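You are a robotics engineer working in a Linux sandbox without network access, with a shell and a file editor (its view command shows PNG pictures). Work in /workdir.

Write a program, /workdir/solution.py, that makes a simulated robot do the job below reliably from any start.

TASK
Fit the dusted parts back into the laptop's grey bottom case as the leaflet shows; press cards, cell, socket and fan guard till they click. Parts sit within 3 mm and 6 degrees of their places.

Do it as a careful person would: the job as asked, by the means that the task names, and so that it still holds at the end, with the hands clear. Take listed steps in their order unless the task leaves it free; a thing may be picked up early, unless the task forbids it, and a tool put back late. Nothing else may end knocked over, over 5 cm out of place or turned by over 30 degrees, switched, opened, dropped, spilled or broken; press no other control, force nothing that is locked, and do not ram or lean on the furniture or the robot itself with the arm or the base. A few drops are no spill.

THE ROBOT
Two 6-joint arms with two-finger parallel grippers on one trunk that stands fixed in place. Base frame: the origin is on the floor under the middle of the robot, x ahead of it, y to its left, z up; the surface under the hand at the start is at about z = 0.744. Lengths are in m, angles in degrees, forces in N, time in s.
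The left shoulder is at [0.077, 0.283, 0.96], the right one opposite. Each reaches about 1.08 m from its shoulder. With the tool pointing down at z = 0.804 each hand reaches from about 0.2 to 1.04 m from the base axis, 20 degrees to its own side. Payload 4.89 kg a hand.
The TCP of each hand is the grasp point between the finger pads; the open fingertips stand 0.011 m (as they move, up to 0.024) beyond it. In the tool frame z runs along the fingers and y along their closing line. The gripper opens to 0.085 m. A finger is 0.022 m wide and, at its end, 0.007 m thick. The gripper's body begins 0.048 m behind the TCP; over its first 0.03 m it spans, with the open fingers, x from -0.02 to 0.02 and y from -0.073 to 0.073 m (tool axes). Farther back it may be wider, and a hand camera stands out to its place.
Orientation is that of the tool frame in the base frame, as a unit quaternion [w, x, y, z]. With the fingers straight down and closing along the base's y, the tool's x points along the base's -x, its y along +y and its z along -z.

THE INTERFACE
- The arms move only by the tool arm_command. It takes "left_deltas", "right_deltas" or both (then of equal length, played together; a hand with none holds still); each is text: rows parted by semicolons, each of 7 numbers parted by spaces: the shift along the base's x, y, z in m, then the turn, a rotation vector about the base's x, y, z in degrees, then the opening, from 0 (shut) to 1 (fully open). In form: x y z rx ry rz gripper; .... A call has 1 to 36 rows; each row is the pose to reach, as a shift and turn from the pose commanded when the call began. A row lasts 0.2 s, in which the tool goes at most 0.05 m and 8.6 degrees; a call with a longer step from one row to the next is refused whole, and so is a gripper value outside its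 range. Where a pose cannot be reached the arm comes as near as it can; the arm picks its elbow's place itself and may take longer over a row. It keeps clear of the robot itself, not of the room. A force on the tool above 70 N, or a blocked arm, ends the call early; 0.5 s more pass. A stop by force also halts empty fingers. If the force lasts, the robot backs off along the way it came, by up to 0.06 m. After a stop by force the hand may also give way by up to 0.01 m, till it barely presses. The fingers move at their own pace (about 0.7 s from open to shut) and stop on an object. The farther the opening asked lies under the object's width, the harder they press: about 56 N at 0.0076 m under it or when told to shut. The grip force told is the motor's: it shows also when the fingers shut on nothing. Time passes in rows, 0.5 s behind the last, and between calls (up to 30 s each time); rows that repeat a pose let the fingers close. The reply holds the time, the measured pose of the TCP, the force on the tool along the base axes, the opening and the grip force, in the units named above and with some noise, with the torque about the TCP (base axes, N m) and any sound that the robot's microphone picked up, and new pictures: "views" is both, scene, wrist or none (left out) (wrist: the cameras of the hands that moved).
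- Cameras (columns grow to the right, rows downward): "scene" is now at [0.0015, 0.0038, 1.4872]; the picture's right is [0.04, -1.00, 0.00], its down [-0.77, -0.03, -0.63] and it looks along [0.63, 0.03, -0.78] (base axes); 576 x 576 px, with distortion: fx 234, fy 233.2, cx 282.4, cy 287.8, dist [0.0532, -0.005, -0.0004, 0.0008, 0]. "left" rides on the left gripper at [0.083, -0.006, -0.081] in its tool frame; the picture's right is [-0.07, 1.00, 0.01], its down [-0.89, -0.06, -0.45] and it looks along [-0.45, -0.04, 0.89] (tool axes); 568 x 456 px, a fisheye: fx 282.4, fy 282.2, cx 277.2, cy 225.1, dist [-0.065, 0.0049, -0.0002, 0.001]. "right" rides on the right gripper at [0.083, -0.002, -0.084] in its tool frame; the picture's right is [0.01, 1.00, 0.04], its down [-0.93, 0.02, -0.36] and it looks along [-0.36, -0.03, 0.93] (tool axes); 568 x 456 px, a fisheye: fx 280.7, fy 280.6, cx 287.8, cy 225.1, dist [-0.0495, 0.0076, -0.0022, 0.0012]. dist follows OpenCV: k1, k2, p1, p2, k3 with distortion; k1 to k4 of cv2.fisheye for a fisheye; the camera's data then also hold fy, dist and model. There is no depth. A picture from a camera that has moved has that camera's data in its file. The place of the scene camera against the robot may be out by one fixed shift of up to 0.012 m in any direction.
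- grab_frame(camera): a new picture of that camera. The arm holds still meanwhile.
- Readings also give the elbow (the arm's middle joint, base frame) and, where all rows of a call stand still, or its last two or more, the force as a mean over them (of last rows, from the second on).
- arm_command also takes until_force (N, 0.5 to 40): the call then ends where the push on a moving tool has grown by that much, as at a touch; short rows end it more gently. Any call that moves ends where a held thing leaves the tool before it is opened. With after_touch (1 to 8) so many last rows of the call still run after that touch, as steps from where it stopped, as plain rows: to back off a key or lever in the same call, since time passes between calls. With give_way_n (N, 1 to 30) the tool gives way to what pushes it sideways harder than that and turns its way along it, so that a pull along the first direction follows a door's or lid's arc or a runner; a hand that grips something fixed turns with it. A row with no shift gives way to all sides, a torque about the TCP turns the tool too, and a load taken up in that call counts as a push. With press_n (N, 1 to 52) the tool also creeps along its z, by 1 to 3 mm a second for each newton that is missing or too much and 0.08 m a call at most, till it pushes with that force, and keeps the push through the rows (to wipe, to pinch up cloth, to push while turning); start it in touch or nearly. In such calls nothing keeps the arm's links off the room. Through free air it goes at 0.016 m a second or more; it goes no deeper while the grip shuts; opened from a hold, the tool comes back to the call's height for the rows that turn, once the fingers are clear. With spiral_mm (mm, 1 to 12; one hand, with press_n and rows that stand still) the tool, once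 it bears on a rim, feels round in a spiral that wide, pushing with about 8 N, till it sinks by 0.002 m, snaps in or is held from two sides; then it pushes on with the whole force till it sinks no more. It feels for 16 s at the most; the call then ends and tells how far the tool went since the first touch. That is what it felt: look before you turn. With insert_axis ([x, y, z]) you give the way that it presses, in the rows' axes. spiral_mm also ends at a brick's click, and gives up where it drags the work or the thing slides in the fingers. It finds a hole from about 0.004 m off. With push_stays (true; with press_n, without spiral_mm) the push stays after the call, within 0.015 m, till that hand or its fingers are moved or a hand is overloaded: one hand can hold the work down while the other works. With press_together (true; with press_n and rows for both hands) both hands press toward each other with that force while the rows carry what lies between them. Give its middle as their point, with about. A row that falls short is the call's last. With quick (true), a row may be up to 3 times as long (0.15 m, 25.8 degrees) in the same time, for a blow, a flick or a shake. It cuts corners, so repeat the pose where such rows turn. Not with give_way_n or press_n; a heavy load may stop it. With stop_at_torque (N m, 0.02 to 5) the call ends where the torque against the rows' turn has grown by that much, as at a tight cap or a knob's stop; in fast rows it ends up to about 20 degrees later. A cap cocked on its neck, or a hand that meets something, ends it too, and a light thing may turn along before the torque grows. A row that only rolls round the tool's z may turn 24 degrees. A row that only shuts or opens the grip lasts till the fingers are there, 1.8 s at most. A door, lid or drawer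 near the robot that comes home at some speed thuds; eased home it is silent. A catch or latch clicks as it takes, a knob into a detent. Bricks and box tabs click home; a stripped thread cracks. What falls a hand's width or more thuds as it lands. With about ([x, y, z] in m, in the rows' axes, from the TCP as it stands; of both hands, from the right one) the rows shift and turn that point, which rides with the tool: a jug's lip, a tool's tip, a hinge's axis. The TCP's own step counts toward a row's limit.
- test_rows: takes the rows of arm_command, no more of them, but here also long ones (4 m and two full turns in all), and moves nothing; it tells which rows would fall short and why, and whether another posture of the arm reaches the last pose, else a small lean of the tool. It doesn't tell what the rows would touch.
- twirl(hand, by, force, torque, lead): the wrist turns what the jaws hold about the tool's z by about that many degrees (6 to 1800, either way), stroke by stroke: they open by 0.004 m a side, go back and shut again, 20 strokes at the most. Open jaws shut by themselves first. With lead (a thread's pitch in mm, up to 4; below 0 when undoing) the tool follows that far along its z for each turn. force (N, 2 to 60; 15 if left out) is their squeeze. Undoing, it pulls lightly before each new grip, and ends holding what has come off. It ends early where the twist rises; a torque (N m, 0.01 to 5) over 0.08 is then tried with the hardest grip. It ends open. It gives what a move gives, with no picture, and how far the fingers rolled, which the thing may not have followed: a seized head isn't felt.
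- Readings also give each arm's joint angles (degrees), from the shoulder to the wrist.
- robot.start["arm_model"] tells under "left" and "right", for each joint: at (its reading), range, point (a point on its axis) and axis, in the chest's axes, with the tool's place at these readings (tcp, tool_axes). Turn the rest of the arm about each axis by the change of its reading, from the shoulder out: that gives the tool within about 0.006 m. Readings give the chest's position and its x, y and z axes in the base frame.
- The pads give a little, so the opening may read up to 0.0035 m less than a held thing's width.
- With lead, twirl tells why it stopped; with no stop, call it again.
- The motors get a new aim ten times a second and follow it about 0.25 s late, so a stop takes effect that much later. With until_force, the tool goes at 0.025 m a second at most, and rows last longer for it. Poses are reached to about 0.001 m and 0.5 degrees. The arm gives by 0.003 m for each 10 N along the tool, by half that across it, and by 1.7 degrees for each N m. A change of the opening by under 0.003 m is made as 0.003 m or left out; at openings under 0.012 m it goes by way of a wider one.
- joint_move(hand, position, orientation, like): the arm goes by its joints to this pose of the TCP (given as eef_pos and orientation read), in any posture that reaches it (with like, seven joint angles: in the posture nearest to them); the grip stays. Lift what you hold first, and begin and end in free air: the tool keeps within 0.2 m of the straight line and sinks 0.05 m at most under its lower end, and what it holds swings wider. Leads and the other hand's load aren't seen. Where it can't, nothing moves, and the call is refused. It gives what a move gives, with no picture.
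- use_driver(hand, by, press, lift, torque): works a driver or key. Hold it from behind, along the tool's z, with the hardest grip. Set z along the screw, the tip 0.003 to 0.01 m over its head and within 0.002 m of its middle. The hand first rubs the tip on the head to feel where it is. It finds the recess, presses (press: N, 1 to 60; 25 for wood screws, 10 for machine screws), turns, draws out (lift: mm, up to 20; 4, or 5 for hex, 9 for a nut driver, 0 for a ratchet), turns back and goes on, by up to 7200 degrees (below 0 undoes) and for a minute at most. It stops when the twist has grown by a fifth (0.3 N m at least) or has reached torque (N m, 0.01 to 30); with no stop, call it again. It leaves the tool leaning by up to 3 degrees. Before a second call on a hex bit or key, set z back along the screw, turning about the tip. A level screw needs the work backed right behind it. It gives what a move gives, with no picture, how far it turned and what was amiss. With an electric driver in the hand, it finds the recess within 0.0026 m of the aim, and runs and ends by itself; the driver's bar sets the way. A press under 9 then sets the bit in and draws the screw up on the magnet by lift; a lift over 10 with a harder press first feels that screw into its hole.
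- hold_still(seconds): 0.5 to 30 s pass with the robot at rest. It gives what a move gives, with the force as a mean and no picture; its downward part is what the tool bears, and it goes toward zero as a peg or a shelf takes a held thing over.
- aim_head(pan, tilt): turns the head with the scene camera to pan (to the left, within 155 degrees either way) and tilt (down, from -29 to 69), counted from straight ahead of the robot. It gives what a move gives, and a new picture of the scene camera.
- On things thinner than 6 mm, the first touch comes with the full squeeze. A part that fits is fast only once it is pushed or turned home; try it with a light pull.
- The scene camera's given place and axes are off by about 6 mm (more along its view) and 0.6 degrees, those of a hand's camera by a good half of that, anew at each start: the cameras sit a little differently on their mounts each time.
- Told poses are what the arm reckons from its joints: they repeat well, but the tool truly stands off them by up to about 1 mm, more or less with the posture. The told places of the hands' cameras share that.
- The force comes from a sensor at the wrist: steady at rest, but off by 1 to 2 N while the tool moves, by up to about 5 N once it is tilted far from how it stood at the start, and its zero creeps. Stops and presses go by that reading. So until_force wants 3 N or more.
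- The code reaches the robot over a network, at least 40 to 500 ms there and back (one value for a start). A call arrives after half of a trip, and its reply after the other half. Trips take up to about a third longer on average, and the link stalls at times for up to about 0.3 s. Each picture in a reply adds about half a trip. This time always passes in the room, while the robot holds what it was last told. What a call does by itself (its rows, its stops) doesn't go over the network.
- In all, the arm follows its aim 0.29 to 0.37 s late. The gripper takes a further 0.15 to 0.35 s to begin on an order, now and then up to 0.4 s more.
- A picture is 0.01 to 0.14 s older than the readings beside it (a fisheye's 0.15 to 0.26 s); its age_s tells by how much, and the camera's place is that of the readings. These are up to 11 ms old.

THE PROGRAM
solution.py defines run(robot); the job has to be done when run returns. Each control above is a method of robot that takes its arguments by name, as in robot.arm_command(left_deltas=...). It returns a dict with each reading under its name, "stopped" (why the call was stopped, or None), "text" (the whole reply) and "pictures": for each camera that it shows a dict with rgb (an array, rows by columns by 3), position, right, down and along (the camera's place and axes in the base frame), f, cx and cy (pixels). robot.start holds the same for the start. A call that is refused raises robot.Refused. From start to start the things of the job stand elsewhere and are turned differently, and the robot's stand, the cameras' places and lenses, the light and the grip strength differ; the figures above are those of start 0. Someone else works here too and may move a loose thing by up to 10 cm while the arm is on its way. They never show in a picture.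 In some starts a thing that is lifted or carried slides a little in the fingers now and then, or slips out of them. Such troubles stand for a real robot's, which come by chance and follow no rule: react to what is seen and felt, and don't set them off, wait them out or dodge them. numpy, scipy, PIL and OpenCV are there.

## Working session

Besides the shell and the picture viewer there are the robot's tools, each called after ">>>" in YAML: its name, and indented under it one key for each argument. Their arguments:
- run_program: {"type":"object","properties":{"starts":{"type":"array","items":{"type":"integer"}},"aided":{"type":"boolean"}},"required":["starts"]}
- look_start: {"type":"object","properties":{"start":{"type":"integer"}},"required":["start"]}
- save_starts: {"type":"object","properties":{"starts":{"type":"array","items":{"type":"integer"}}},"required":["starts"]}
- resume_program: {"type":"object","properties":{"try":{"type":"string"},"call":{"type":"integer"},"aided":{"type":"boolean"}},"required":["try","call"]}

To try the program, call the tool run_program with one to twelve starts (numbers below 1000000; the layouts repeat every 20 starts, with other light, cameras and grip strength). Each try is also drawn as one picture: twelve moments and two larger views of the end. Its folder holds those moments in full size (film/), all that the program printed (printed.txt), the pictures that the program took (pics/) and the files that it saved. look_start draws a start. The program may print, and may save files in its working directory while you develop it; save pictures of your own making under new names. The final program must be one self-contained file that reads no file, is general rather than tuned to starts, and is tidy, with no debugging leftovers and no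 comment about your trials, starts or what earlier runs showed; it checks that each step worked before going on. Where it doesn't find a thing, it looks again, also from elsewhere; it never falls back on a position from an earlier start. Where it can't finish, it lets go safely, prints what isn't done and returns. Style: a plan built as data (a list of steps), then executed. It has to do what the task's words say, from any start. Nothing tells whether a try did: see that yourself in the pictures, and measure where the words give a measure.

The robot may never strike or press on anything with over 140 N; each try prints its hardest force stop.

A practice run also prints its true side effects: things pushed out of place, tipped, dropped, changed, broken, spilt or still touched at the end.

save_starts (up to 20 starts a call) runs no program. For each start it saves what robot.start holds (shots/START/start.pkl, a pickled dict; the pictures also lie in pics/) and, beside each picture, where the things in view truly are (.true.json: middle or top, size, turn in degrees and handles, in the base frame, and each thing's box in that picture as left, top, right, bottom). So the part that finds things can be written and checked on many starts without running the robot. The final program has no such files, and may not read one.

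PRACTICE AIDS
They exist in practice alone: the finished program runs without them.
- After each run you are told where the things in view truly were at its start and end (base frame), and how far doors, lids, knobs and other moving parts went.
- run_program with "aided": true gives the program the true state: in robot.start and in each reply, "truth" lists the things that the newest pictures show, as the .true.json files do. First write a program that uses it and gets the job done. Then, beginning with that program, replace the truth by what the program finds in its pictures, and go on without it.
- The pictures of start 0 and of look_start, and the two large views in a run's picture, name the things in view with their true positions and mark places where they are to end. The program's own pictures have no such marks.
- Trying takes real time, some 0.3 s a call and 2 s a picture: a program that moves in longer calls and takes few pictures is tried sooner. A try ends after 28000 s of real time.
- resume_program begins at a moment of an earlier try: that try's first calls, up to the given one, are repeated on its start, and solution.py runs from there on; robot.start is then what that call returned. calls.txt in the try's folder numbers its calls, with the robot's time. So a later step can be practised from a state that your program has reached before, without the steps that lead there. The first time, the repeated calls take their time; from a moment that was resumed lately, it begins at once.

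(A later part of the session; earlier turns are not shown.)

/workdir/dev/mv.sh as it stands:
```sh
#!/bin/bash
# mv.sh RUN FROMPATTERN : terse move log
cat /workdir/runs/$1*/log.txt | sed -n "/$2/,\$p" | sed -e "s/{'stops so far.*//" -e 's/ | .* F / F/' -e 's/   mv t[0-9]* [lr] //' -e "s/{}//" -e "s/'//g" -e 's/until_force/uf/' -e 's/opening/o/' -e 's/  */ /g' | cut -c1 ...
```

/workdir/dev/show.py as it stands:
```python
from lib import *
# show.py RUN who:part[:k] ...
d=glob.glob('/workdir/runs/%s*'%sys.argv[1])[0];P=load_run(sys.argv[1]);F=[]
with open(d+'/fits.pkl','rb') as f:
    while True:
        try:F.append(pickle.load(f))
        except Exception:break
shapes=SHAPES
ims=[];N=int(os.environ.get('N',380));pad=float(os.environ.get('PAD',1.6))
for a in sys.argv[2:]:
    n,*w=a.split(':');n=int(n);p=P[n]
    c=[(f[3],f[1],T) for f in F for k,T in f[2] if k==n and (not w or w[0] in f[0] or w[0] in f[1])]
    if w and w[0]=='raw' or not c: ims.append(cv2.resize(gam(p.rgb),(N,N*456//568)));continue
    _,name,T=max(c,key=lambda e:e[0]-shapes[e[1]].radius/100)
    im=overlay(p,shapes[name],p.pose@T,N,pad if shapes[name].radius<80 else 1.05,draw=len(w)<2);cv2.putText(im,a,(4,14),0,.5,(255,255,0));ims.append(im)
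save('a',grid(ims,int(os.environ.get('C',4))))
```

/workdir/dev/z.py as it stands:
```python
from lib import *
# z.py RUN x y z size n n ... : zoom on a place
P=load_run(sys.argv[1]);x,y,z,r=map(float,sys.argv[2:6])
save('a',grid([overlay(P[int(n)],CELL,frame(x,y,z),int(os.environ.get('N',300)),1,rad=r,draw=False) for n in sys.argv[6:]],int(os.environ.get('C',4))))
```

```bash
cd /workdir/dev; python lg.py 044_start115 memory; python lg.py 044_start112 cell;  python lg.py 044_start117 speaker; python lg.py 044_start126 speaker; python lg.py 044_start125 memory
```

```text
== 044_start115 6 fitted 2091 s
memory  : see#94 72/65 @[ 42 -176 3] l w68 lean -24 slide 4 **DROPPED** see#98 74/47 @[33 22 7] tilt 5 l w30 lean 24 stand2.5 seat#102(-0.4 -1.0 0.0) v1.9 seat#104(0.1 1.2 0.0) chec#104(-0.2 0.4 1.2) snap@13/3 t=634
memory  : see#106 66/27 @[ -54 -175 2] l w30 lean 24 stand2.5 pick#108(0.1 -0.1 0.9) **DROPPED** see#110 70/36 @[-44 -94 1] l w68 lean 32 slide -8 stand1.9 RELAY **the fingers missed it** b33.5 see#114 62/36 @[-46 -96 0] l w30 lean 24 stand2.5 b7.1 **the fingers missed it** see#118 70/33 @[-46 -94 0] l w68 lean -40 slide 4 stand7.6 in_h#122(1.1 0.6 0.2)s55 seat#122(-0.2 2.2 -0.0)s7 **the mainboard isn't where it was** v48.3 see#124 68/38 @[44 23 1] l w30 lean 24 stand2.5 b7.1 **the fingers missed it** see#128 68/68 see#131 66/38 @[44 23 0] r w30 lean -24 slide 8 stand2.5 b8.1 **blocked** see#135 73/73 see#138 66/39 @[134 191 6] r w68 lean -28 slide 8 stand7.1 **the fingers missed it** b35.3 see#142 72/44 @[134 191 6] r w68 lean -32 slide -4 stand7.3 seat#146(1.5 -0.1 -0.0)s9 **the mainboard isn't where it was** v37.4 see#148 69/38 @[34 27 10] l w30 lean 24 slide -17 stand2.5 **the fingers missed it** b45.7 see#152 66/39 @[34 29 11] l w68 lean -24 stand7.0 seat#156(1.2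 0.5 -0.0)s8 **the mainboard isn't where it was** v37.1 t=1002 FAILED
== 044_start112 14 fitted 2858 s
cell : see#147 84/36 @[-199 -172 3] l w20 lean 8 stand4.2 **DROPPED** see#151 77/74 @cell, upside down at [-190 -156 -4] tilt 4 l w20 lean 4 stand2.7 RELAY pick#153(0.1 0.3 -1.2) b2.0 b35.7 see#155 80/78 @cell, upside down at [-22 -56 1] tilt 4 l w20 lean 40 stand20.3 RELAY b2.0 **the fingers missed it** see#159 83/81 @cell, upside down at [-20 -55 1] tilt 3 l w20 lean 40 stand20.3 RELAY b2.4 **the fingers missed it** see#163 57/53 @cell, upside down at [-15 -50 -1] l w20 lean 36 stand33.0 RELAY pick#165(1.4 0.2 2.1) b2.0 ! the force on the tool passe **it didn't come up** see#167 56/54 @cell, upside down at [-10 -49 -1] l w20 lean 36 stand33.0 RELAY pick#169(-0.6 0.8 1.4) b2.2 **the fingers missed it** see#171 57/53 @cell, upside down at [-12 -41 -0] l w20 lean 36 stand33.0 RELAY b3.0 **the fingers missed it** see#175 56/52 @cell, upside down at [-14 -39 -2] l w20 lean 36 stand33.0 RELAY pick#177(-1.2 -0.4 2.2) b2.2 **the fingers missed it** see#179 52/51 @cell, upside down at [-16 -39 -2] l w20 lean 36 stand33.0 RELAY pick#181(-1.2 -0.8 2.5) b2.1 **it didn't come up** see#183 60/57 @cell, upside down at [-18 -37 -1] l w20 lean -24 stand3.1 RELAY pick#185(0.2 -0.6 -0.1)s44 **it has been moved** t=1487 FAILED
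== 044_start117 15 fitted 2449 s
speaker : see#218 73/72 @[ 257 -118 -4] r w56 pick#220(-0.3 -0.4 -0.9) **DROPPED** see#222 70/63 @speaker, upside down at [ -90 -149 -4] tilt 36 r w56 lean 20 slide -7 RELAY pick#224(-0.4 -0.7 2.3)s50 b43.7 see#226 62/62 ..3 more.. see#235 81/59 @[ 339 -189 -4] r w56 v0.2 chec#241(0.5 -0.7 0.9) t=1581
speaker : see#243 24/18 ..7 more.. see#275 69/68 @speaker, on its side at [-157 72 8] tilt 8 l w56 lean 16 slide -7 RELAY pick#279(-0.0 -1.4 -1.2)s18 **it has been moved** see#281 72/72 see#284 64/64 see#286 79/61 @speaker, upside down at [-95 -47 13] tilt 7 l w56 lean 12 slide -7 RELAY **DROPPED** see#290 70/69 @speaker, upside down at [-124 -51 12] l w56 lean 12 slide -7 RELAY b41.8 see#294 71/67 ..12 more.. see#337 82/80 @[138 111 -7] tilt 43 r w56 lean -52 slide 7 stand0.6 pick#339(0.5 0.7 1.2)s34 **it has been moved** see#341 75/67 see#344 89/77 @speaker, upside down at [ 138 -104 1] tilt 44 r w56 lean 28 slide -7 RELAY pick#346(-0.5 1.5 0.0 r-0,0,-5)s28 **it has been moved** see#348 80/79 ..11 more.. see#389 71/70 @speaker, on its side at [-164 79 -3] tilt 23 l w56 lean -12 slide 7 RELAY pick#393(-1.9 0.5 -1.1)s43 **it has been moved** see#395 68/68 ..15 more.. see#444 75/75 t=2723 FAILED
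== 044_start126 15 fitted 1777 s
speaker : see#230 77/71 @[ 360 -109 -3] r w56 **DROPPED** see#234 61/59 @speaker, upside down at [ 88 -99 5] tilt 7 l w56 lean 12 slide -7 RELAY b42.6 see#238 74/71 ..3 more.. see#247 74/43 @[ 289 -130 -4] r w56 v4.0 v3.4 v5.4 v1.0 chec#255(-0.5 0.4 0.1 r3,-0,-0) t=1566
speaker : see#257 14/14 ..10 more.. see#295 73/60 @[139 100 9] tilt 53 **it is out of reach** see#297 70/67 ..15 more.. see#346 70/70 t=2044 FAILED
== 044_start125 15 fitted 1616 s
memory  : see#98 66/39 @[ -61 -169 4] r w68 lean -24 slide 4 camlow **DROPPED** see#102 69/39 @[ 75 142 -7] tilt 20 **it is out of reach** see#104 75/41 @[ 75 142 -8] tilt 19 **it is out of reach** see#106 76/41 @[ 75 142 -7] tilt 20 **it is out of reach** see#108 71/40 @[ 76 142 -6] tilt 21 **it is out of reach** see#110 74/44 @[ 76 142 -7] tilt 20 **it is out of reach** see#112 76/42 @[ 76 141 -7] tilt 20 **it is out of reach** see#114 74/42 @[ 75 142 -7] tilt 20 **it is out of reach** see#116 74/41 @[ 75 142 -7] tilt 20 **it is out of reach** see#118 74/43 @[ 75 142 -7] tilt 20 **it is out of reach** t=764 FAILED
memory  : see#120 76/27 @[ 43 -170 3] r w30 lean -24 stand2.5 **DROPPED** see#124 75/46 @[ 74 -57 3] tilt 5 l w30 lean 32 slide -8 stand2.5 pick#126(-0.7 -0.4 -1.0) ** 7 (left hand): the held th** see#128 63/39 @[ 49 -47 5] l w30 lean 32 stand2.5 v2.3 chec#134(0.4 0.2 1.6) snap@11/2 t=902
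```

```bash
cd /workdir/dev; ./mv.sh 044_start115 'STATE 5 ' | grep -v measure | sed -n '10,75p' | cut -c1-105; N=400 C=4 python z.py 044_start115 715 100 755 90 110 114 118 121; cp ../v/a.png ../v/b.png; N=400 python show.py 044_start115 120:raw 121:raw 122:raw 123:raw; python -c "
import cv2,numpy as np
cv2.imwrite('/workdir/v/a.png',np.vstack([cv2.imread('/workdir/v/%s.png'%k) for k in 'ba']))"
```

```text
 TROUBLE attempt DROPPED
{o: 42.6} z 804.9 err -0.10 -1.00 0.20 F[0.7 1. 0.3] w 42.9 g 0 
 z 822.6 err 0.10 -0.10 -0.30 F[ 0.7 1.3 -0.3] w 42.9 g 0 
 FIND memory card at [-44. -94. 1.] tilt 0
 CHOOSE l w68 lean 32 slide -8 stand1.9 RELAY
 fit pick memory card pics [112, 113] moved -0.12 0.26 -0.13 -0.00 0.23 0.03 score 0.78 n 434
 z 783.6 err 0.20 0.52 -0.32 F[ 1.4 0.8 -0.4] w 74.5 g 0 
{uf: 4} z 770.7 err 0.20 -0.83 0.78 F[ 1.9 0.8 -0.4] w 74.5 g 0 
{uf: 4} z 770.1 err 0.20 0.27 0.18 F[ 1.6 0.5 -0.3] w 74.5 g 0 
{o: 61} z 773.4 err 1.10 -0.80 3.30 F[ 4.6 -1.6 8.8] w 61.6 g 12 
 TROUBLE attempt the fingers missed it
{uf: 4} z 774.0 err -0.40 0.10 33.51 F[ 2.7 -1.4 1.8] w 60.5 g 2 STOP 
{o: 64.5} z 774.0 err 0.10 0.00 0.00 F[ 1.7 0.9 -1.2] w 64.4 g 0 
 z 791.4 err -1.40 0.90 -0.60 F[ 1.7 0.8 -1.7] w 64.4 g 0 
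 FIND memory card at [-46. -96. 0.] tilt 0
 CHOOSE l w30 lean 24 slide 0 stand2.5
 fit pick memory card pics [116, 117] moved -0.07 0.01 -0.07 -0.04 0.26 0.12 score 0.74 n 434
 z 789.0 err 0.13 0.21 -0.37 F[1. 1.4 0.7] w 36.3 g 0 
{uf: 4} z 782.5 err 0.25 -0.36 7.13 F[0.4 1.1 0.9] w 36.3 g 0 STOP 
{o: 23} z 782.8 err -4.10 -0.50 0.30 F[-10.6 1.2 3.4] w 24.2 g 6 
 TROUBLE attempt the fingers missed it
{o: 28.2} z 782.9 err 0.60 0.10 0.10 F[1.3 0.8 0.2] w 28.5 g 0 
 z 800.3 err 3.20 0.30 -0.60 F[1.1 1. 0. ] w 28.5 g 0 
 FIND memory card at [-46. -94. 0.] tilt 0
 CHOOSE l w68 lean -40 slide 4 stand7.6
 fit pick memory card pics [120, 121] moved -0.02 -0.23 0.12 -0.60 0.14 0.09 score 0.73 n 465
 z 783.1 err 0.06 -0.58 -0.62 F[-0.1 -0.6 0.8] w 74.5 g 0 
{uf: 4} z 770.1 err 0.21 0.30 0.38 F[-0.5 -0.6 1.2] w 74.5 g 0 
{o: 61} z 771.2 err -0.10 2.30 1.10 F[ 0.4 -0.7 1.6] w 68.6 g 74 stopped in row 1 (left hand): the held t
{uf: 15} z 785.1 err 0.20 -0.20 -1.10 F[ 0.8 -0.2 -2.6] w 68.6 g 73 
 fit in_hand memory card pics [122, 123] moved 1.13 0.61 0.21 0.40 -0.96 0.19 score 0.55 n 416
 fit seat mainboard pics [122, 123] moved -0.21 2.16 -0.00 -0.00 0.00 -0.13 score 0.07 n 634
 TROUBLE attempt the mainboard isnt where it was
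{uf: 4} z 791.8 err -0.70 0.10 51.31 F[-1.5 0.5 -2.2] w 68.6 g 74 STOP 
{o: 72.6} z 792.3 err 0.30 0.10 0.50 F[-0.1 -0.8 0.7] w 72.9 g 0 
 z 809.5 err 0.40 -0.20 -0.80 F[-0.3 -0.6 0. ] w 72.9 g 0 
 FIND memory card at [44. 23. 1.] tilt 0
 CHOOSE l w30 lean 24 slide 0 stand2.5
 fit pick memory card pics [126, 127] moved -0.29 -0.04 0.10 -0.05 0.35 0.05 score 0.74 n 434
 z 789.9 err -0.14 0.55 0.02 F[1.1 1.2 0.3] w 36.3 g 0 
{uf: 4} z 783.0 err 0.48 0.37 7.12 F[0.8 1.1 1.5] w 36.3 g 0 STOP 
{o: 23} z 783.1 err 0.00 0.00 0.10 F[0.7 1.2 0.5] w 23.0 g 0 
 TROUBLE attempt the fingers missed it
{o: 27.0} z 783.1 err 0.00 0.00 0.00 F[1. 1.5 0.4] w 27.3 g 0 
 z 800.4 err 0.30 0.10 -0.70 F[ 1. 1.2 -0.3] w 27.3 g 0 
 FIND memory card at [44. 23. 0.] tilt 0
 CHOOSE r w30 lean -24 slide 8 stand2.5
 fit pick memory card pics [133, 134] moved -0.26 -0.71 -0.05 -0.08 0.13 0.00 score 0.77 n 434
 z 789.4 err 0.05 -0.32 -0.24 F[-0.2 1.2 1.9] w 35.9 g 0 
{uf: 4} z 783.7 err 0.08 -0.45 8.06 F[0. 1.5 2.6] w 35.9 g 0 STOP 
 TROUBLE attempt something is in the fingers way
{o: 39.9} z 783.7 err 0.00 -0.10 0.00 F[-0.2 1.7 2. ] w 40.2 g 0 
 z 801.7 err -0.20 -0.10 0.00 F[0.1 1.5 1.5] w 40.2 g 0 
 FIND memory card at [134. 191. 6.] tilt 0
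 CHOOSE r w68 lean -28 slide 8 stand7.1
 fit pick memory card pics [140, 141] moved -0.16 -0.11 0.39 0.08 0.12 -0.04 score 0.75 n 434
 z 789.5 err 0.16 0.51 -0.34 F[ 1.3 1.7 -0.1] w 74.5 g 0 
{uf: 4} z 775.9 err -0.26 -0.43 0.06 F[0.9 1.7 0.5] w 74.5 g 0 
{o: 61} z 776.2 err 0.00 -0.10 0.30 F[-0.8 1.7 3.5] w 72.2 g 73 
 TROUBLE attempt the fingers missed it
{uf: 4} z 776.2 err 0.00 0.10 35.31 F[0.8 1.1 0.7] w 72.2 g 72 STOP 
{o: 76.2} z 776.1 err -0.10 0.10 -0.10 F[1.1 1.5 0.2] w 76.8 g 0 
 z 794.3 err 0.40 0.00 0.20 F[ 1. 1.2 -0.1] w 76.8 g 0 
 FIND memory card at [134. 191. 6.] tilt 0
 CHOOSE r w68 lean -32 slide -4 stand7.3
 fit pick memory card pics [144, 145] moved 0.05 -0.34 0.10 0.02 0.02 -0.12 score 0.74 n 434
```

View /workdir/v/a.png

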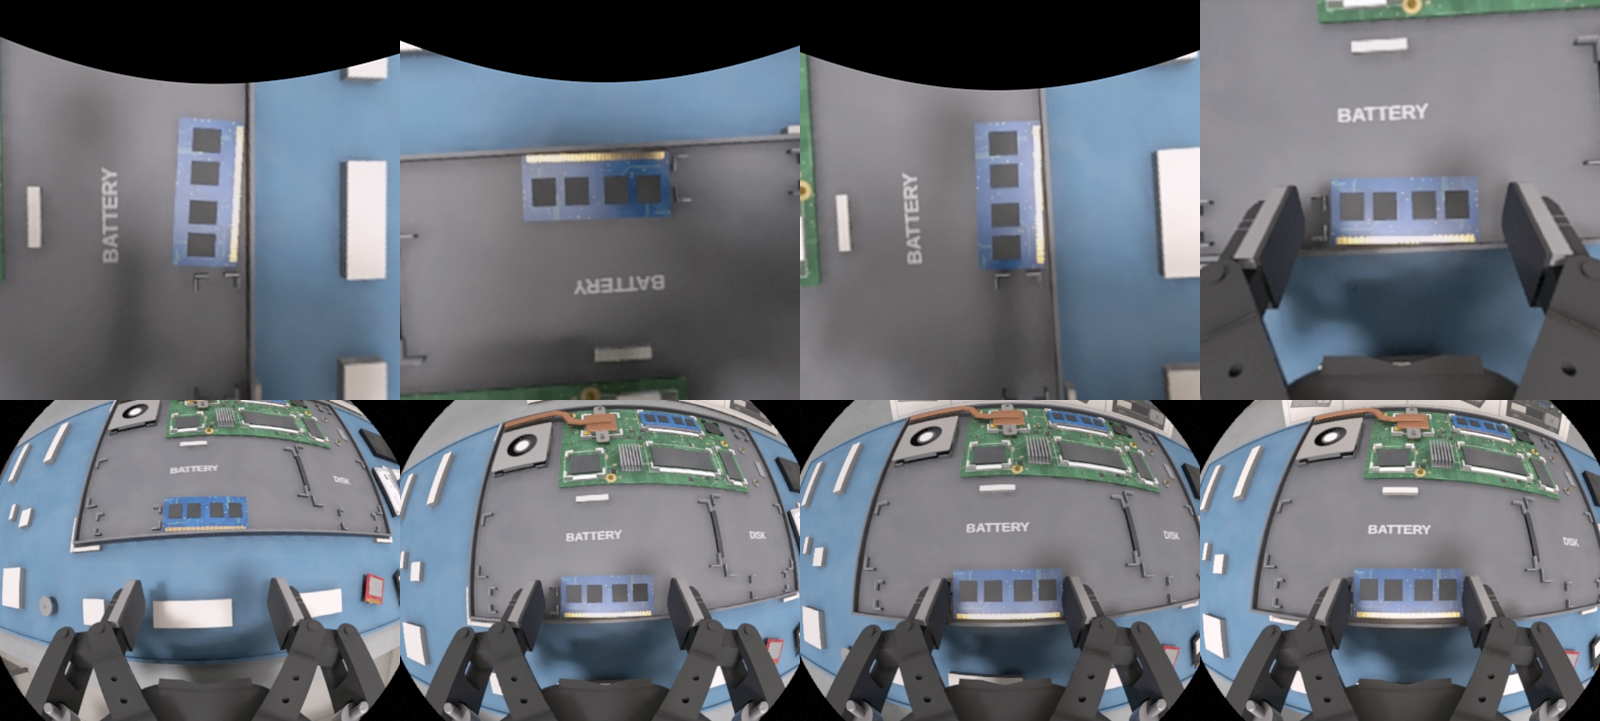

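```bash
cd /workdir; ls; ls src dev; wc -l src/*; cat src/p7_job.py
```

```text
dev
lst.py
pics
runs
shots
solution.py
src
start0
v
dev:
ba.py
base0.py
c11.pkl
c11b.pkl
c4.py
cal4.pkl
cal7.pkl
cat.sh
cells.pkl
cells2.pkl
drop.py
dry.py
ed.py
ex1.py
ex2.py
ex3.py
ex4.py
ex5.py
ex6.py
ex7.py
ex8.py
ex9.py
full.py
insp.py
lg.py
lib.py
m1.py
m11.pkl
m2.py
m3.py
map7.pkl
mk.sh
mv.py
mv.sh
ov.py
reach.py
rec.py
res.sh
sc.py
sfm.py
sfm2.py
sfm2b.py
sfm3.py
show.py
spk.pkl
src_v1
t1.py
t10.py
t11.py
t12.py
t13.py
t14.py
t15.py
t16.py
t17.py
t18.py
t19.py
t2.py
t20.py
t21.py
t22.py
t23.py
t24.py
t25.py
t26.py
t27.py
t28.py
t29.py
t3.py
t30.py
t31.py
t32.py
t33.py
t34.py
t35.py
t36.py
t37.py
t38.py
t39.py
t4.py
t40.py
t5.py
t6.py
t7.py
t8.py
t9.py
vt.py
x.py
z.py

src:
p1_geom.py
p2_model.py
p2x_grip.py
p3_parts.py
p4_vision.py
p5_arm.py
p6_plan.py
p7_job.py
   97 src/p1_geom.py
  141 src/p2_model.py
   91 src/p2x_grip.py
  142 src/p3_parts.py
  293 src/p4_vision.py
  127 src/p5_arm.py
   47 src/p6_plan.py
  552 src/p7_job.py
 1490 total
# --------------------------------------------------------------------------------------------- job

ATTEMPTS = 10
CLEARANCE = 27.0                # the height over the case's floor at which things are carried
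CALIBRATION_VIEWS = [(40, 22, 250, 0), (120, -8, 230, -70), (120, 22, 290, -40), (40, -8, 290, -80),
                     (-40, 22, 220, -70), (-120, -8, 290, -40), (-120, 22, 230, -40), (-40, -8, 250, 0)]
SIDE_VIEWS = [(65, 0, 0), (40, 45, 0), (40, -45, 0), (0, 55, 0), (0, -55, 0), (-45, 0, 0)]
FEELERS = [(0, 0)] + ring(1.3, 6)[::2] + ring(1.3, 6)[1::2]


class Ground:
    """How high things stand on the bench and what colour they are, as far as that is known."""
    PITCH, REACH = 0.5, 700

    def __init__(self, case, fitted):
        self.case = case
        self.heights = np.full((int(2 * self.REACH / self.PITCH) + 1,) * 2, TABLE_TOP, np.float32)
        self.colours = np.zeros(self.heights.shape, np.uint8)
        things = [(FITTINGS, np.eye(4)), (CASE, np.eye(4)), *((step.part, step.in_case) for step in fitted)]
        tops = [(apply(pose, np.insert(solid.outline, 2, solid.top, 1)), NAMES.index(solid.colour))
                for shape, pose in things for solid in shape.solids]
        for top, colour in sorted(tops, key=lambda entry: entry[0][0, 2]):
            cv2.fillConvexPoly(self.heights, self.cells(top), top[0, 2])
            cv2.fillConvexPoly(self.colours, self.cells(top), colour)

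    def cells(self, places):
        return np.int32((np.clip(places[..., :2], -self.REACH, self.REACH) + self.REACH) / self.PITCH + 0.5)

    def at(self, places):
        cells = self.cells(places)
        return self.heights[cells[..., 1], cells[..., 0]]

    def overlap(self, points):
        """How far the points have to rise to be clear of everything."""
        places = apply(inv(self.case), points)
        return max(0.0, np.max(self.at(places) - places[:, 2]))

    def rules_out(self, shape, pose, depth=np.inf):
        """Whether all of the shape's colours are there without it, or it would be sunk in by more than this depth."""
        (points, colours), pose = shape.patches, inv(self.case) @ pose
        columns, rows = self.cells(apply(pose, points)).T
        alike = norm(RGB[self.colours[rows, columns]] - RGB[colours]) < 60
        return (all(alike[colours == colour].mean() > 0.5 for colour in set(colours))
                or self.heights[rows, columns].min() - pose[2, 3] > depth)

    def resting(self, part, pose):
        return raised(pose, self.overlap(apply(pose, part.hull)))

    def add_foam(self, sighting):
        """Takes whatever else shows on the tray round a part, or holds it up, for one of the foam blocks."""
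        x, y, z = (inv(self.case) @ sighting.pose)[:3, 3]
        places = level_grid(frame(x, y, z), min(2 * sighting.part.radius + 40, 130), 1)
        points, picture = apply(self.case, places.reshape(-1, 3)), sighting.picture
        strange = likeness(picture.tones(points), BARE_TRAY, shade=0.9) < 0.45
        strange[strange] = picture.shows(points[strange], [(sighting.part, sighting.pose)])
        strange = cv2.morphologyEx(np.uint8(strange).reshape(places.shape[:2]), cv2.MORPH_OPEN, np.ones((3, 3)))
        beneath = np.all(abs(places - (x, y, z)) < 9, -1) & (0 < z < FOAM_TOP)
        for cell in self.cells(places[((strange > 0) | beneath) & (self.at(places) == TRAY_FLOOR)]):
            cv2.circle(self.heights, cell, 1, z if 0 < z < FOAM_TOP else FOAM_TOP, -1)


@dataclass
class Sighting:
    part: Part
    pose: np.ndarray
    picture: Picture
    in_view: bool = True    # else it was only glimpsed at a picture's edge


@dataclass
class Hold:
    """One way for an arm to hold a part on its way to a goal."""
    arm: Arm
    grip: Grip
    lean: float
    taking: np.ndarray      # the tool's pose on the part as it lies
    carrying: np.ndarray    # the same once the fingers have turned the part square to them
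    goal: np.ndarray
    short: float            # how much too high the fingers will come down on something when they take it
    stand: float            # the same at the goal


class Job:
    def __init__(self, robot):
        self.robot = robot
        self.arms = [Arm(robot, "left"), Arm(robot, "right")]
        self.case = None
        self.views = {}
        self.done = []
        self.board_lifted = False
        self.last_seen = None   # where the part in work was last
        self.snags = []         # tool poses that didn't work out for it

    # Moving about

    def use(self, arm):
        if arm is not self.arm:
            self.arm.park()
            self.arm = arm
            self.case[2, 3] = arm.floor or self.case[2, 3]

    def intrusion(self, points):
        """How far the points reach into the room that the leaflet may take behind the case."""
        _, back, up = apply(inv(self.case), points).T
        return max(0.0, np.max(back - 145 - 0.55 * up))

    def aloft(self, pose, hull, least=0.0):
        return raised(pose, max(least, self.case[2, 3] + CLEARANCE - apply(pose, hull)[:, 2].min()))

    def travel(self, target, hull, **options):
        """Takes the hand to a pose, over the parts and in front of the leaflet."""
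        arm, poses = self.arm, []
        ends = self.aloft(arm.pose, hull), self.aloft(target, hull)
        route = arm.path(*ends, 0.9 * options.get("stride", 45))
        allowances = np.linspace(*(self.intrusion(apply(end, hull)) for end in ends), len(route) + 1)
        for pose, allowed in zip(route[:-1], allowances[1:]):
            pose = frame(*self.case[:3, 1] * min(0, allowed - self.intrusion(apply(pose, hull)))) @ self.aloft(pose, hull)
            inward = unit((arm.base - pose[:3, 3]) * (1, 1, 0))
            poses.append(frame(*inward * max(0, 5 - arm.posture(pose).spare_length) * 1.2) @ pose)
        stopped = arm.move(ends[0], *poses, ends[1], target, **options)
        if stopped:
            raise Trouble(stopped)
        if norm(offset(target, arm.pose)) > 12:
            self.snags.append(target)
            raise Trouble("the arm didn't get there")

    def look(self, spot, height, turn=None, lean=0, slant=10):
        """A picture from this high over a spot. At turn 0 the camera is on the robot's side of the hand."""
        arm, hull = self.arm, self.arm.hull(WIDE)
        twist = twist_and_swing(arm.pose)[0] if turn is None else yaw_of(self.case) + 90 + turn
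        options = [(stray + 3 * self.intrusion(apply(pose, hull)), pose)
                   for pose, stray in arm.viewpoints(spot, height, twist, lean, slant) if arm.reaches(pose, 15)]
        if not options:
            raise Trouble(f"the {arm.side} camera can't get there")
        self.travel(cheapest(options), hull, opening=WIDE, rest=3)
        return arm.picture()

    def approach(self, goal, hull, **options):
        """Ends above the goal, with one picture from there and one from beside it."""
        over, pictures = self.aloft(goal, hull, 18), []
        sides = [frame(*apply(frame(yaw=twist_and_swing(over)[0]), shift)) @ over for shift in SIDE_VIEWS]
        beside = min(sides, key=lambda pose: self.intrusion(apply(pose, hull)) + 1e3 * (not self.arm.reaches(pose)))
        for pose in (beside, over):
            self.travel(pose, hull, rest=3, **options)
            pictures.append(self.arm.picture())
        return pictures

    # Finding things

    def fitted_besides(self, shape):
        return [(step.part, self.case @ step.in_case) for step in self.done if step.part is not shape]

    def seat(self, step, pictures, covers=()):
        """Where the part belongs, by pictures of its host. The case may have slid since it was last seen."""
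        known = self.case @ step.in_case @ inv(frame(*step.seat))
        covers = [*covers, *self.fitted_besides(step.host)]
        doubt = 3, 3, 0.1, 0.02, 0.02, 1.5
        seen, score, _ = fit(step.host, known, pictures, doubt, 8, covers)
        if score < 0.45:
            seen, score, _ = best_fit(fit(step.host, known @ frame(x, y), pictures, doubt, 10, covers)
                                      for x, y in itertools.product((0, -7, 7), repeat=2))
        if score < 0.45 and step.host is MAINBOARD:
            lifted, better, _ = best_fit(fit(MAINBOARD, raised(known, height), pictures, (3, 3, 3, 2, 2, 1.5), 8, covers)
                                         for height in (0, 3, 6))
            if better > score + 0.08:
                seen, score, self.board_lifted = lifted, better, not PLAN[0].sits(lifted, known)
        if score < 0.3:
            raise Trouble(f"the {step.host.name} isn't where it was")
        x, y, _, _, _, turn = offset(self.case, seen @ inv(known) @ self.case)
        self.case = self.case @ frame(x, y, 0, turn)
        return seen @ frame(*step.seat)

    def survey(self, arm, wider=0):
        self.use(arm)
        side = -np.sign(arm.base[1])
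        self.views[arm] = [self.look(apply(self.case, (side * x, y, 0)), 230, 0, slant=5)
                           for x, y in ((80, 50), (80, -150 - wider), (330 + wider, -150 - wider), (330 + wider, 50))]
        return self.views[arm]

    def find_tray(self):
        for pan in (None, 0, 30, -30):
            reply = self.robot.start if pan is None else self.robot.aim_head(pan=pan, tilt=42)
            scene = Picture(reply["pictures"]["scene"], Lens())
            score, pose = Overview([scene], frame(800, 0, 750, -90), (1500, 800), 6).search(TRAY)[0]
            if score > 0.4:
                return pose
        raise Trouble("the tray isn't to be seen")

    def prepare(self):
        """Finds the case, and learns how each hand's camera sits."""
        self.case = self.find_tray()
        for arm in self.arms[::-1]:
            side = -np.sign(arm.base[1])
            pictures = self.survey(arm) + [self.look(apply(self.case, (side * x, y, 10)), 160, turn, lean, 10 + lean)
                                           for turn, lean, x, y in CALIBRATION_VIEWS]
            calibrate(pictures, apply(self.case, (side * 250, -40, 10)), 340, 0.55)
            grey = np.median(pictures[0].flattened(level_grid(self.case, 150, 4))[0], (0, 1))
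            arm.lens.gain = np.float32(grey.mean() / grey)
            self.find_case(pictures[:2])

    def find_case(self, pictures):
        """Measures the case, then touches its floor to tie the camera's heights to the fingertips."""
        arm = self.arm
        found = Overview(pictures, self.case, (480, 380), 2).search(CASE)
        rough = next((pose for _, pose in found if abs(wrap(yaw_of(pose) - yaw_of(self.case))) < 30), self.case)
        self.case, score, _ = best_fit(fit(CASE, raised(rough, height), pictures, (5, 5, 8, 0.02, 0.02, 2), 10)
                                       for height in range(-20, 21, 8))
        if score < 0.35:
            raise Trouble("the case isn't to be seen")
        touch = Grip((-20, -55, 0), 0, 30).tool()
        pictures = pictures[:1] + self.approach(self.case @ touch, arm.hull(30), opening=30)
        self.case = levelled(fit(CASE, self.case, pictures, (3, 3, 3, 0.02, 0.02, 1))[0])
        arm.move(raised(self.case @ touch, 5))
        if arm.move(raised(self.case @ touch, -4), stride=0.8, until_force=3):
            error = np.clip((arm.pose - self.case @ touch)[2, 3], -2, 2)
            arm.lens.mount = frame(*pictures[-1].told[2, :3] * error) @ arm.lens.mount
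            self.case = raised(self.case, error)
        arm.floor = self.case[2, 3]

    def candidates(self, step, faces, overview, count, slant=0):
        """The likeliest (face, pose) of the part, other than where something else is already fitted."""
        taken = [self.case @ other.in_case for other in self.done if other.seat[:2] != step.seat[:2]]
        ground = Ground(self.case, self.done)
        found = [(score, face, pose) for face in faces for score, pose in overview.search(face, count + 8, slant)
                 if all(norm((pose - place)[:2, 3]) > 10 for place in taken) and not ground.rules_out(face, pose)]
        return [entry[1:] for entry in sorted(found, key=lambda entry: -entry[0])[:count]]

    def inspect(self, step, faces, place):
        """Takes a close look for the part round this place. Gives a Sighting, or None."""
        size, spot = step.part.radius, np.r_[place[:2, 3], self.case[2, 3] + 6]
        self.use(min(self.arms, key=lambda arm: norm(arm.base - spot) - 150 * (arm is self.arm)))
        pictures = [self.look(spot, 130 + 0.7 * size, slant=slant) for slant in (3, 28)]
        overview = Overview(pictures, frame(*spot), 2 * size + 130, np.clip(size / 35, 0.8, 2))
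        ground, best, sighting = Ground(self.case, self.done), 0.0, None
        for steep, count, slant in [(False, 3, 0), (True, 3, 0)] + [(True, 6, 45)] * (step.part is CELL):
            if best > 0.1:
                break
            for face, rough in (entry for face in faces for entry in self.candidates(step, [face], overview, count, slant)):
                pose, edges, _ = measure(face, rough, pictures, steep)
                score = edges * np.sqrt(colour_match(face, pose, pictures)) * face.test(pose, pictures)
                in_view = all(picture.shows(apply(pose, face.patches[0])).mean() > 0.45 for picture in pictures)
                margin = (score - face.least) * (1 if in_view else 0.1)
                if margin > best and not ground.rules_out(face, pose, 3.5):
                    best, sighting = margin, Sighting(face, pose, pictures[0], in_view)
        return sighting

    def way_round(self, part, pose):
        """Looks at the part's sides from two opposite corners for its mark."""
        corner = (yaw_of(pose) - yaw_of(self.case)) % 90
        pictures = [self.look(pose[:3, 3], 140, corner + turn, slant=42) for turn in (45, -135)]

        def lightness(option):
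            points = apply(option, part.mark)
            picture = max(pictures, key=lambda picture: unit(picture.eye - points.mean(0)) @ option[:3, 1])
            return np.percentile(picture.tones(points)[:, 0], 30)
< truncated lines 376-383 >
...  yield every, self.last_seen
            spot = np.r_[self.last_seen[:2, 3], self.case[2, 3] + 6]
            nearby = Overview([self.look(spot, 240, slant=0)], frame(*spot), 420, 1.3)
            yield from ((every, pose) for _, pose in self.candidates(step, every, nearby, 3))
        for wider, faces, count in ((None, upright, 2), (0, upright, 3), (None, every, 3), (90, every, 5)):
            if wider is not None:
                for arm in sorted(self.arms, key=lambda arm: arm is not self.arm):
                    self.survey(arm, wider)
            bench = Overview(sum(self.views.values(), []), self.case @ frame(0, -40, 6), (1140, 570), 1.5)
            faces = faces if self.last_seen is None else every
            yield from ((faces, pose) for _, pose in self.candidates(step, faces, bench, count))

    def find(self, step):
        for faces, place in self.places_to_look(step):
            sighting = self.inspect(step, faces, place)
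            if sighting and not sighting.in_view:
                sighting = self.inspect(step, faces, sighting.pose)
            if sighting and sighting.in_view:
                if sighting.part.mark is not None:
                    sighting.pose = self.way_round(sighting.part, sighting.pose)
                self.last_seen = sighting.pose
                return sighting
        return None

    # Choosing a hold

    def awkwardness(self, arm, tool, opening):
        """What speaks against working with the tool at this pose; infinite if the arm can't."""
        camera_height = apply(tool, arm.camera)[2] - self.case[2, 3]
        if camera_height < 36 or tool[2, 2] > -0.2 or not arm.reaches(raised(tool, 30)):
            return np.inf
        if arm.posture(tool).wrist_height < self.case[2, 3] + 95:
            return np.inf
        cost = np.interp(camera_height, (36, 50, 100), (60, 25, 0)) + self.intrusion(apply(tool, arm.hull(opening))) / 3
        for snag in self.snags:
            apart, leaned = norm((tool - snag)[:2, 3]), norm((tool - snag)[:3, 2])
            if apart < 40 and abs(tool[:3, 1] @ snag[:3, 1]) > 0.9:
                cost += 10 + 40 * np.exp(-(apart / 7) ** 2 - (leaned / 0.3) ** 2)
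        return cost

    def best_hold(self, sighting, goal, ground, lowest, best):
        """The hold that best suits both where the part lies and the goal, as (cost, hold), unless the one given costs less."""
        part, pose = sighting.part, sighting.pose
        ways = [(grip.cost + 0.7 * max(abs(lean) - grip.lean, 3 * (grip.lean - abs(lean))) + 6 * abs(cant) + 5 * abs(share),
                 grip, lean, share * grip.play, cant)
                for grip in part.grips for lean in range(-60, 61, 4) for cant in (0, -3, 3, -6, 6)
                for share in ((0, -0.5, 0.5, -1, 1) if grip.play else (0,))]
        for least, grip, lean, slide, cant in sorted(ways, key=lambda way: way[0]):
            if least >= lowest:
                break
            square, canted = grip.tool(lean, slide), grip.tool(lean, slide, cant)
            if abs((goal @ square)[2, 1]) > 0.2:
                continue
            stand = ground.overlap(apply(goal @ square, hand_room(grip.width, RELEASE_GAP)))
            for taking in (turn @ canted for turn in part.like_turns):
                short = ground.overlap(apply(pose @ taking, hand_room(grip.width, FINGER_GAP)))
                cramped = least + 5 * stand + 8 * short + 70 * (short > grip.spare_depth(lean) - 0.3)
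                for arm, flip in itertools.product(self.arms, (frame(), frame(yaw=180))) if cramped < lowest else ():
                    ends = pose @ taking @ flip, raised(goal @ square @ flip, stand)
                    cost = cramped + 3 * (arm is not self.arm) + sum(self.awkwardness(arm, end, grip.width) for end in ends)
                    if cost < lowest:
                        cost += (norm(arm.way(arm.pose, ends[0])[1]) + norm(arm.way(*ends)[1])) / 100
                    if cost < lowest:
                        best, lowest = Hold(arm, grip, lean, taking @ flip, square @ flip, goal, short, stand), cost
        return lowest, best

    def choose(self, sighting, seat, stopover):
        """How to take the part: to its seat if that goes well, else to the stopover, rolling it if it has fallen over."""
        part, ground = sighting.part, Ground(self.case, self.done)
        ground.add_foam(sighting)
        rolled = (ground.resting(part, stopover @ frame(yaw=yaw, roll=part.roll)) for yaw in range(0, 360, 15))
        cost, hold = np.inf, None
        for goal in rolled if part.roll else [seat]:
            cost, hold = self.best_hold(sighting, goal, ground, cost, hold)
        if norm((stopover - sighting.pose)[:2, 3]) > 20:
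            goal = ground.resting(part, stopover @ frame(yaw=180 if part.roll else 0))
            cost, hold = self.best_hold(sighting, goal, ground, cost - 50, hold)
        if hold is None:
            raise Trouble("it is out of reach")
        return hold

    # Handling a part

    def pick(self, sighting, hold):
        """Grips the part and lifts it. Gives its pose on the tool."""
        arm, width, pose = hold.arm, hold.grip.width, sighting.pose
        self.use(arm)
        pictures = self.approach(pose @ hold.taking, arm.hull(width + FINGER_GAP), opening=width + FINGER_GAP)
        pose, score, _ = fit(sighting.part, pose, pictures, (1.5, 1.5, 1, 0.7, 0.7, 3), 7)
        if score < 0.45:
            raise Trouble("it has been moved")
        goal = pose @ hold.taking
        self.snags.append(goal)
        arm.move(pose @ raised(hold.taking, 14))
        for _ in range(3):
            if arm.move(goal, stride=2.5, until_force=4) or (arm.pose - goal)[2, 3] < 0.6:
                break
        if (arm.pose - goal)[2, 3] > max(hold.grip.spare_depth(hold.lean), hold.short + 1.2):
            raise Trouble("something is in the fingers' way")
        arm.move(opening=width - 7)
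        if not (arm.holding and -3.6 < arm.width - width < 1.5):
            raise Trouble("the fingers missed it")
        error = offset(goal, arm.pose) * (1, 0, 1, 0, 1, 0)
        if arm.move(raised(arm.pose, 15), stride=5, until_force=15) or not arm.holding:
            raise Trouble("it didn't come up")
        self.snags.pop()
        return inv(hold.carrying @ nudge(error))

    def in_hand(self, part, hold, held, pictures):
        """The part's pose on the tool. It may have slid, sunk or swung between the fingers."""
        pictures, tip = [picture.in_tool_frame() for picture in pictures], frame(z=fingertip(hold.grip.width))
        sag = 2 if part.radius > 60 else 0.7
        pose, score, count = fit(part, held, pictures, (0.7, 0.25, 0.25, sag, 2 * sag, 0.7), 6, pivot=tip)
        if score < 0.5 or norm(offset(held, pose) / (1, 1, 1, 2, 2, 2)) > 1:
            slips = [tip @ frame(x, 0, z, 0, swing) @ inv(tip) for x in (0, -4, 4) for z in (0, 2) for swing in (0, -12, 12)]
            other = best_fit(fit(part, slip @ held, pictures, (3, 0.25, 1.5, sag, 6, 0.7), 8, pivot=tip) for slip in slips)
            pose, score, count = other if other[1] > score + 0.06 else (pose, score, count)
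        if score < 0.3 and count > 50:
            raise Trouble("it has shifted in the fingers")
        return pose

    def lower(self, goal):
        """Comes straight down towards the goal till something is touched. Tells how high over it that was."""
        if not self.arm.move(raised(goal, 10), stride=5, until_force=6):
            self.arm.move(raised(goal, -3), stride=1.3, until_force=4)
        return (self.arm.pose - goal)[2, 3]

    def place(self, step, hold, held, hull):
        """Sets the part into its seat, feeling round for it where it comes down on a pin or bracket."""
        arm, seat, stops = hold.arm, hold.goal, []
        for feelers in (FEELERS[:1], FEELERS):
            pictures = self.approach(arm.eased(seat @ inv(held), seat[:3, 3]), hull, stride=30)
            held = self.in_hand(step.part, hold, held, pictures)
            for picture in pictures:
                picture.riders.append((step.part, held))
            seat = self.seat(step, pictures)
            goal = arm.eased(seat @ inv(held), seat[:3, 3])
            for shift in feelers:
                height = self.lower(frame(*shift) @ goal)
                if height < max(step.slack, hold.stand + 1.5) or not arm.holding:
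                    return
                stops.append((height, frame(*shift) @ goal))
                arm.move(raised(arm.pose, 4))
        self.lower(cheapest(stops))

    def set_down(self):
        """Lowers what the hand holds till it is borne by something."""
        arm = self.arm
        if arm.holding:
            arm.move(raised(arm.pose, self.case[2, 3] + TABLE_TOP - arm.pose[2, 3]), stride=2, until_force=4)

    def let_go(self):
        self.arm.move(opening=self.arm.width + RELEASE_GAP)
        self.arm.move(raised(self.arm.pose, 18), stride=6)

    def transfer(self, step, sighting):
        """Moves the part. If it went to its seat, gives the tool's pose on it, else None."""
        seat = self.case @ step.in_case
        hold = self.choose(sighting, seat, self.case @ frame(*step.stopover))
        held = self.pick(sighting, hold)
        hull = np.vstack([hold.arm.hull(hold.grip.width), apply(held, sighting.part.hull)])
        for arm in self.arms:
            arm.clicked = False
        try:
            if hold.goal is seat:
                self.place(step, hold, held, hull)
            else:
                self.travel(self.aloft(hold.goal @ inv(held), hull), hull, stride=30)
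                self.set_down()
        finally:
            self.last_seen = hold.arm.pose @ held
        self.let_go()
        return hold.carrying if hold.goal is seat else None

    def check(self, step, tool):
        """Looks at the part in its seat. Gives its pose and the seat's."""
        part, expected = step.part, self.case @ step.in_case
        pictures = self.approach(expected @ tool, self.arm.hull(WIDE), opening=WIDE)
        seat = self.seat(step, pictures, [(part, expected)])
        pose, score, _ = fit(part, seat, pictures, (3, 3, 3, 3, 3, 4), 7)
        if score < 0.5:
            pose, score, _ = measure(part, seat, pictures)
        if score < 0.42:
            raise Trouble("it isn't in its seat")
        return pose, seat

    def touch(self, places, pose):
        """Sets the fingertips down on a part, at the one of its places that is easiest to reach."""
        options = []
        for arm, grip, flip, lean in itertools.product(self.arms, places, (0, 180), range(-20, 21, 4)):
            goal = levelled(pose) @ grip.tool(lean) @ frame(yaw=flip)
            effort = abs(lean) + 8 * (arm is not self.arm) + norm(arm.way(arm.pose, goal)[1]) / 100
            options.append((effort + self.awkwardness(arm, goal, grip.width) / 2, (arm, grip, goal)))
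        arm, grip, goal = cheapest(options)
        self.use(arm)
        self.travel(raised(goal, 6), arm.hull(grip.width), opening=grip.width, rest=2)
        arm.move(raised(goal, -9), stride=2, until_force=4)

    def bed_board(self):
        """Rubs the mainboard back down over its pins if it has been seen to stand on one."""
        if self.board_lifted:
            self.board_lifted = False
            self.touch([Grip(HEAT_SINK, 90)], raised(self.case @ PLAN[0].in_case, 6))
            circles = ring(2, 8) + ring(3.5, 12) + [(0, 0)]
            self.arm.move(*(frame(*shift) @ self.arm.pose for shift in circles), press_n=7)
            self.arm.move(raised(self.arm.pose, 18), stride=6)

    def press(self, part, pose):
        """Pushes down on the part, harder bit by bit, till it clicks."""
        self.touch(part.press, pose)
        arm, pushed = self.arm, np.zeros(3)
        while not arm.clicked and arm.force[2] < 55 and pushed[2] > -40:
            push = np.r_[np.clip(arm.force[:2] * 0.15, -1, 1), -3 if arm.force[2] < 42 else -1.5]
            pushed += push
            stopped = arm.move(frame(*push) @ arm.pose)
            if stopped and "left the tool" not in stopped:
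                break
        arm.move(frame(*-pushed) @ arm.pose, frame(*-pushed) @ raised(arm.pose, 12), stride=8)

    def clicked(self):
        return any(arm.clicked for arm in self.arms)

    def finish(self, step, tool):
        """Checks the part in its seat, and presses it home if it is one that clicks."""
        if step.part.press and self.clicked():
            return
        pose, seat = self.check(step, tool)
        if not step.sits(pose, seat, 1.5 if step.part.press else 1):
            raise Trouble("it doesn't sit right")
        if step.part.press:
            self.press(step.part, pose)
            if not self.clicked():
                raise Trouble("it didn't click")

    def attempt(self, step, sighting):
        """One go at bringing the part home. Tells whether it is."""
        upright = sighting.part is step.part
        if upright and not step.part.press and step.sits(sighting.pose, self.case @ step.in_case):
            return True
        tool = self.transfer(step, sighting)
        if tool is not None:
            self.finish(step, tool)
        return tool is not None

    def carry_out(self, step):
        self.last_seen, self.snags = None, []
        if step in self.done:
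            self.done.remove(step)
            self.last_seen = self.case @ step.in_case
        for _ in range(ATTEMPTS):
            try:
                self.bed_board()
                sighting = self.find(step)
                if sighting is None:
                    print(f"The {step.part.name} isn't to be seen.")
                    break
                if self.attempt(step, sighting):
                    self.done.append(step)
                    return
            except Trouble as trouble:
                print(f"The {step.part.name}: {trouble}.")
                self.set_down()
                self.let_go()
        raise Trouble(f"the {step.part.name} couldn't be fitted")

    def review(self):
        """Looks over the finished case. Gives the steps whose parts no longer seem to sit right."""
        pictures = [self.look(spot, 180, 0) for spot in apply(self.case, corners((0, -10, 0), 200, 110))]
        doubtful = []
        for step in (step for step in PLAN if step.loose):
            seat = self.seat(step, pictures)
            pose, score, _ = fit(step.part, seat, pictures, (3, 3, 3, 3, 3, 4), 7, self.fitted_besides(step.part))
            if score < 0.35 or not step.sits(pose, seat, 1.35):
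                doubtful.append(step)
        self.bed_board()
        return doubtful


def run(robot):
    job = Job(robot)
    try:
        job.prepare()
        for step in PLAN:
            job.carry_out(step)
        for step in job.review():
            job.carry_out(step)
    except Trouble as trouble:
        print(f"Stopped: {trouble}. Not fitted:", ", ".join(step.part.name for step in PLAN if step not in job.done))
    job.arm.park()
```

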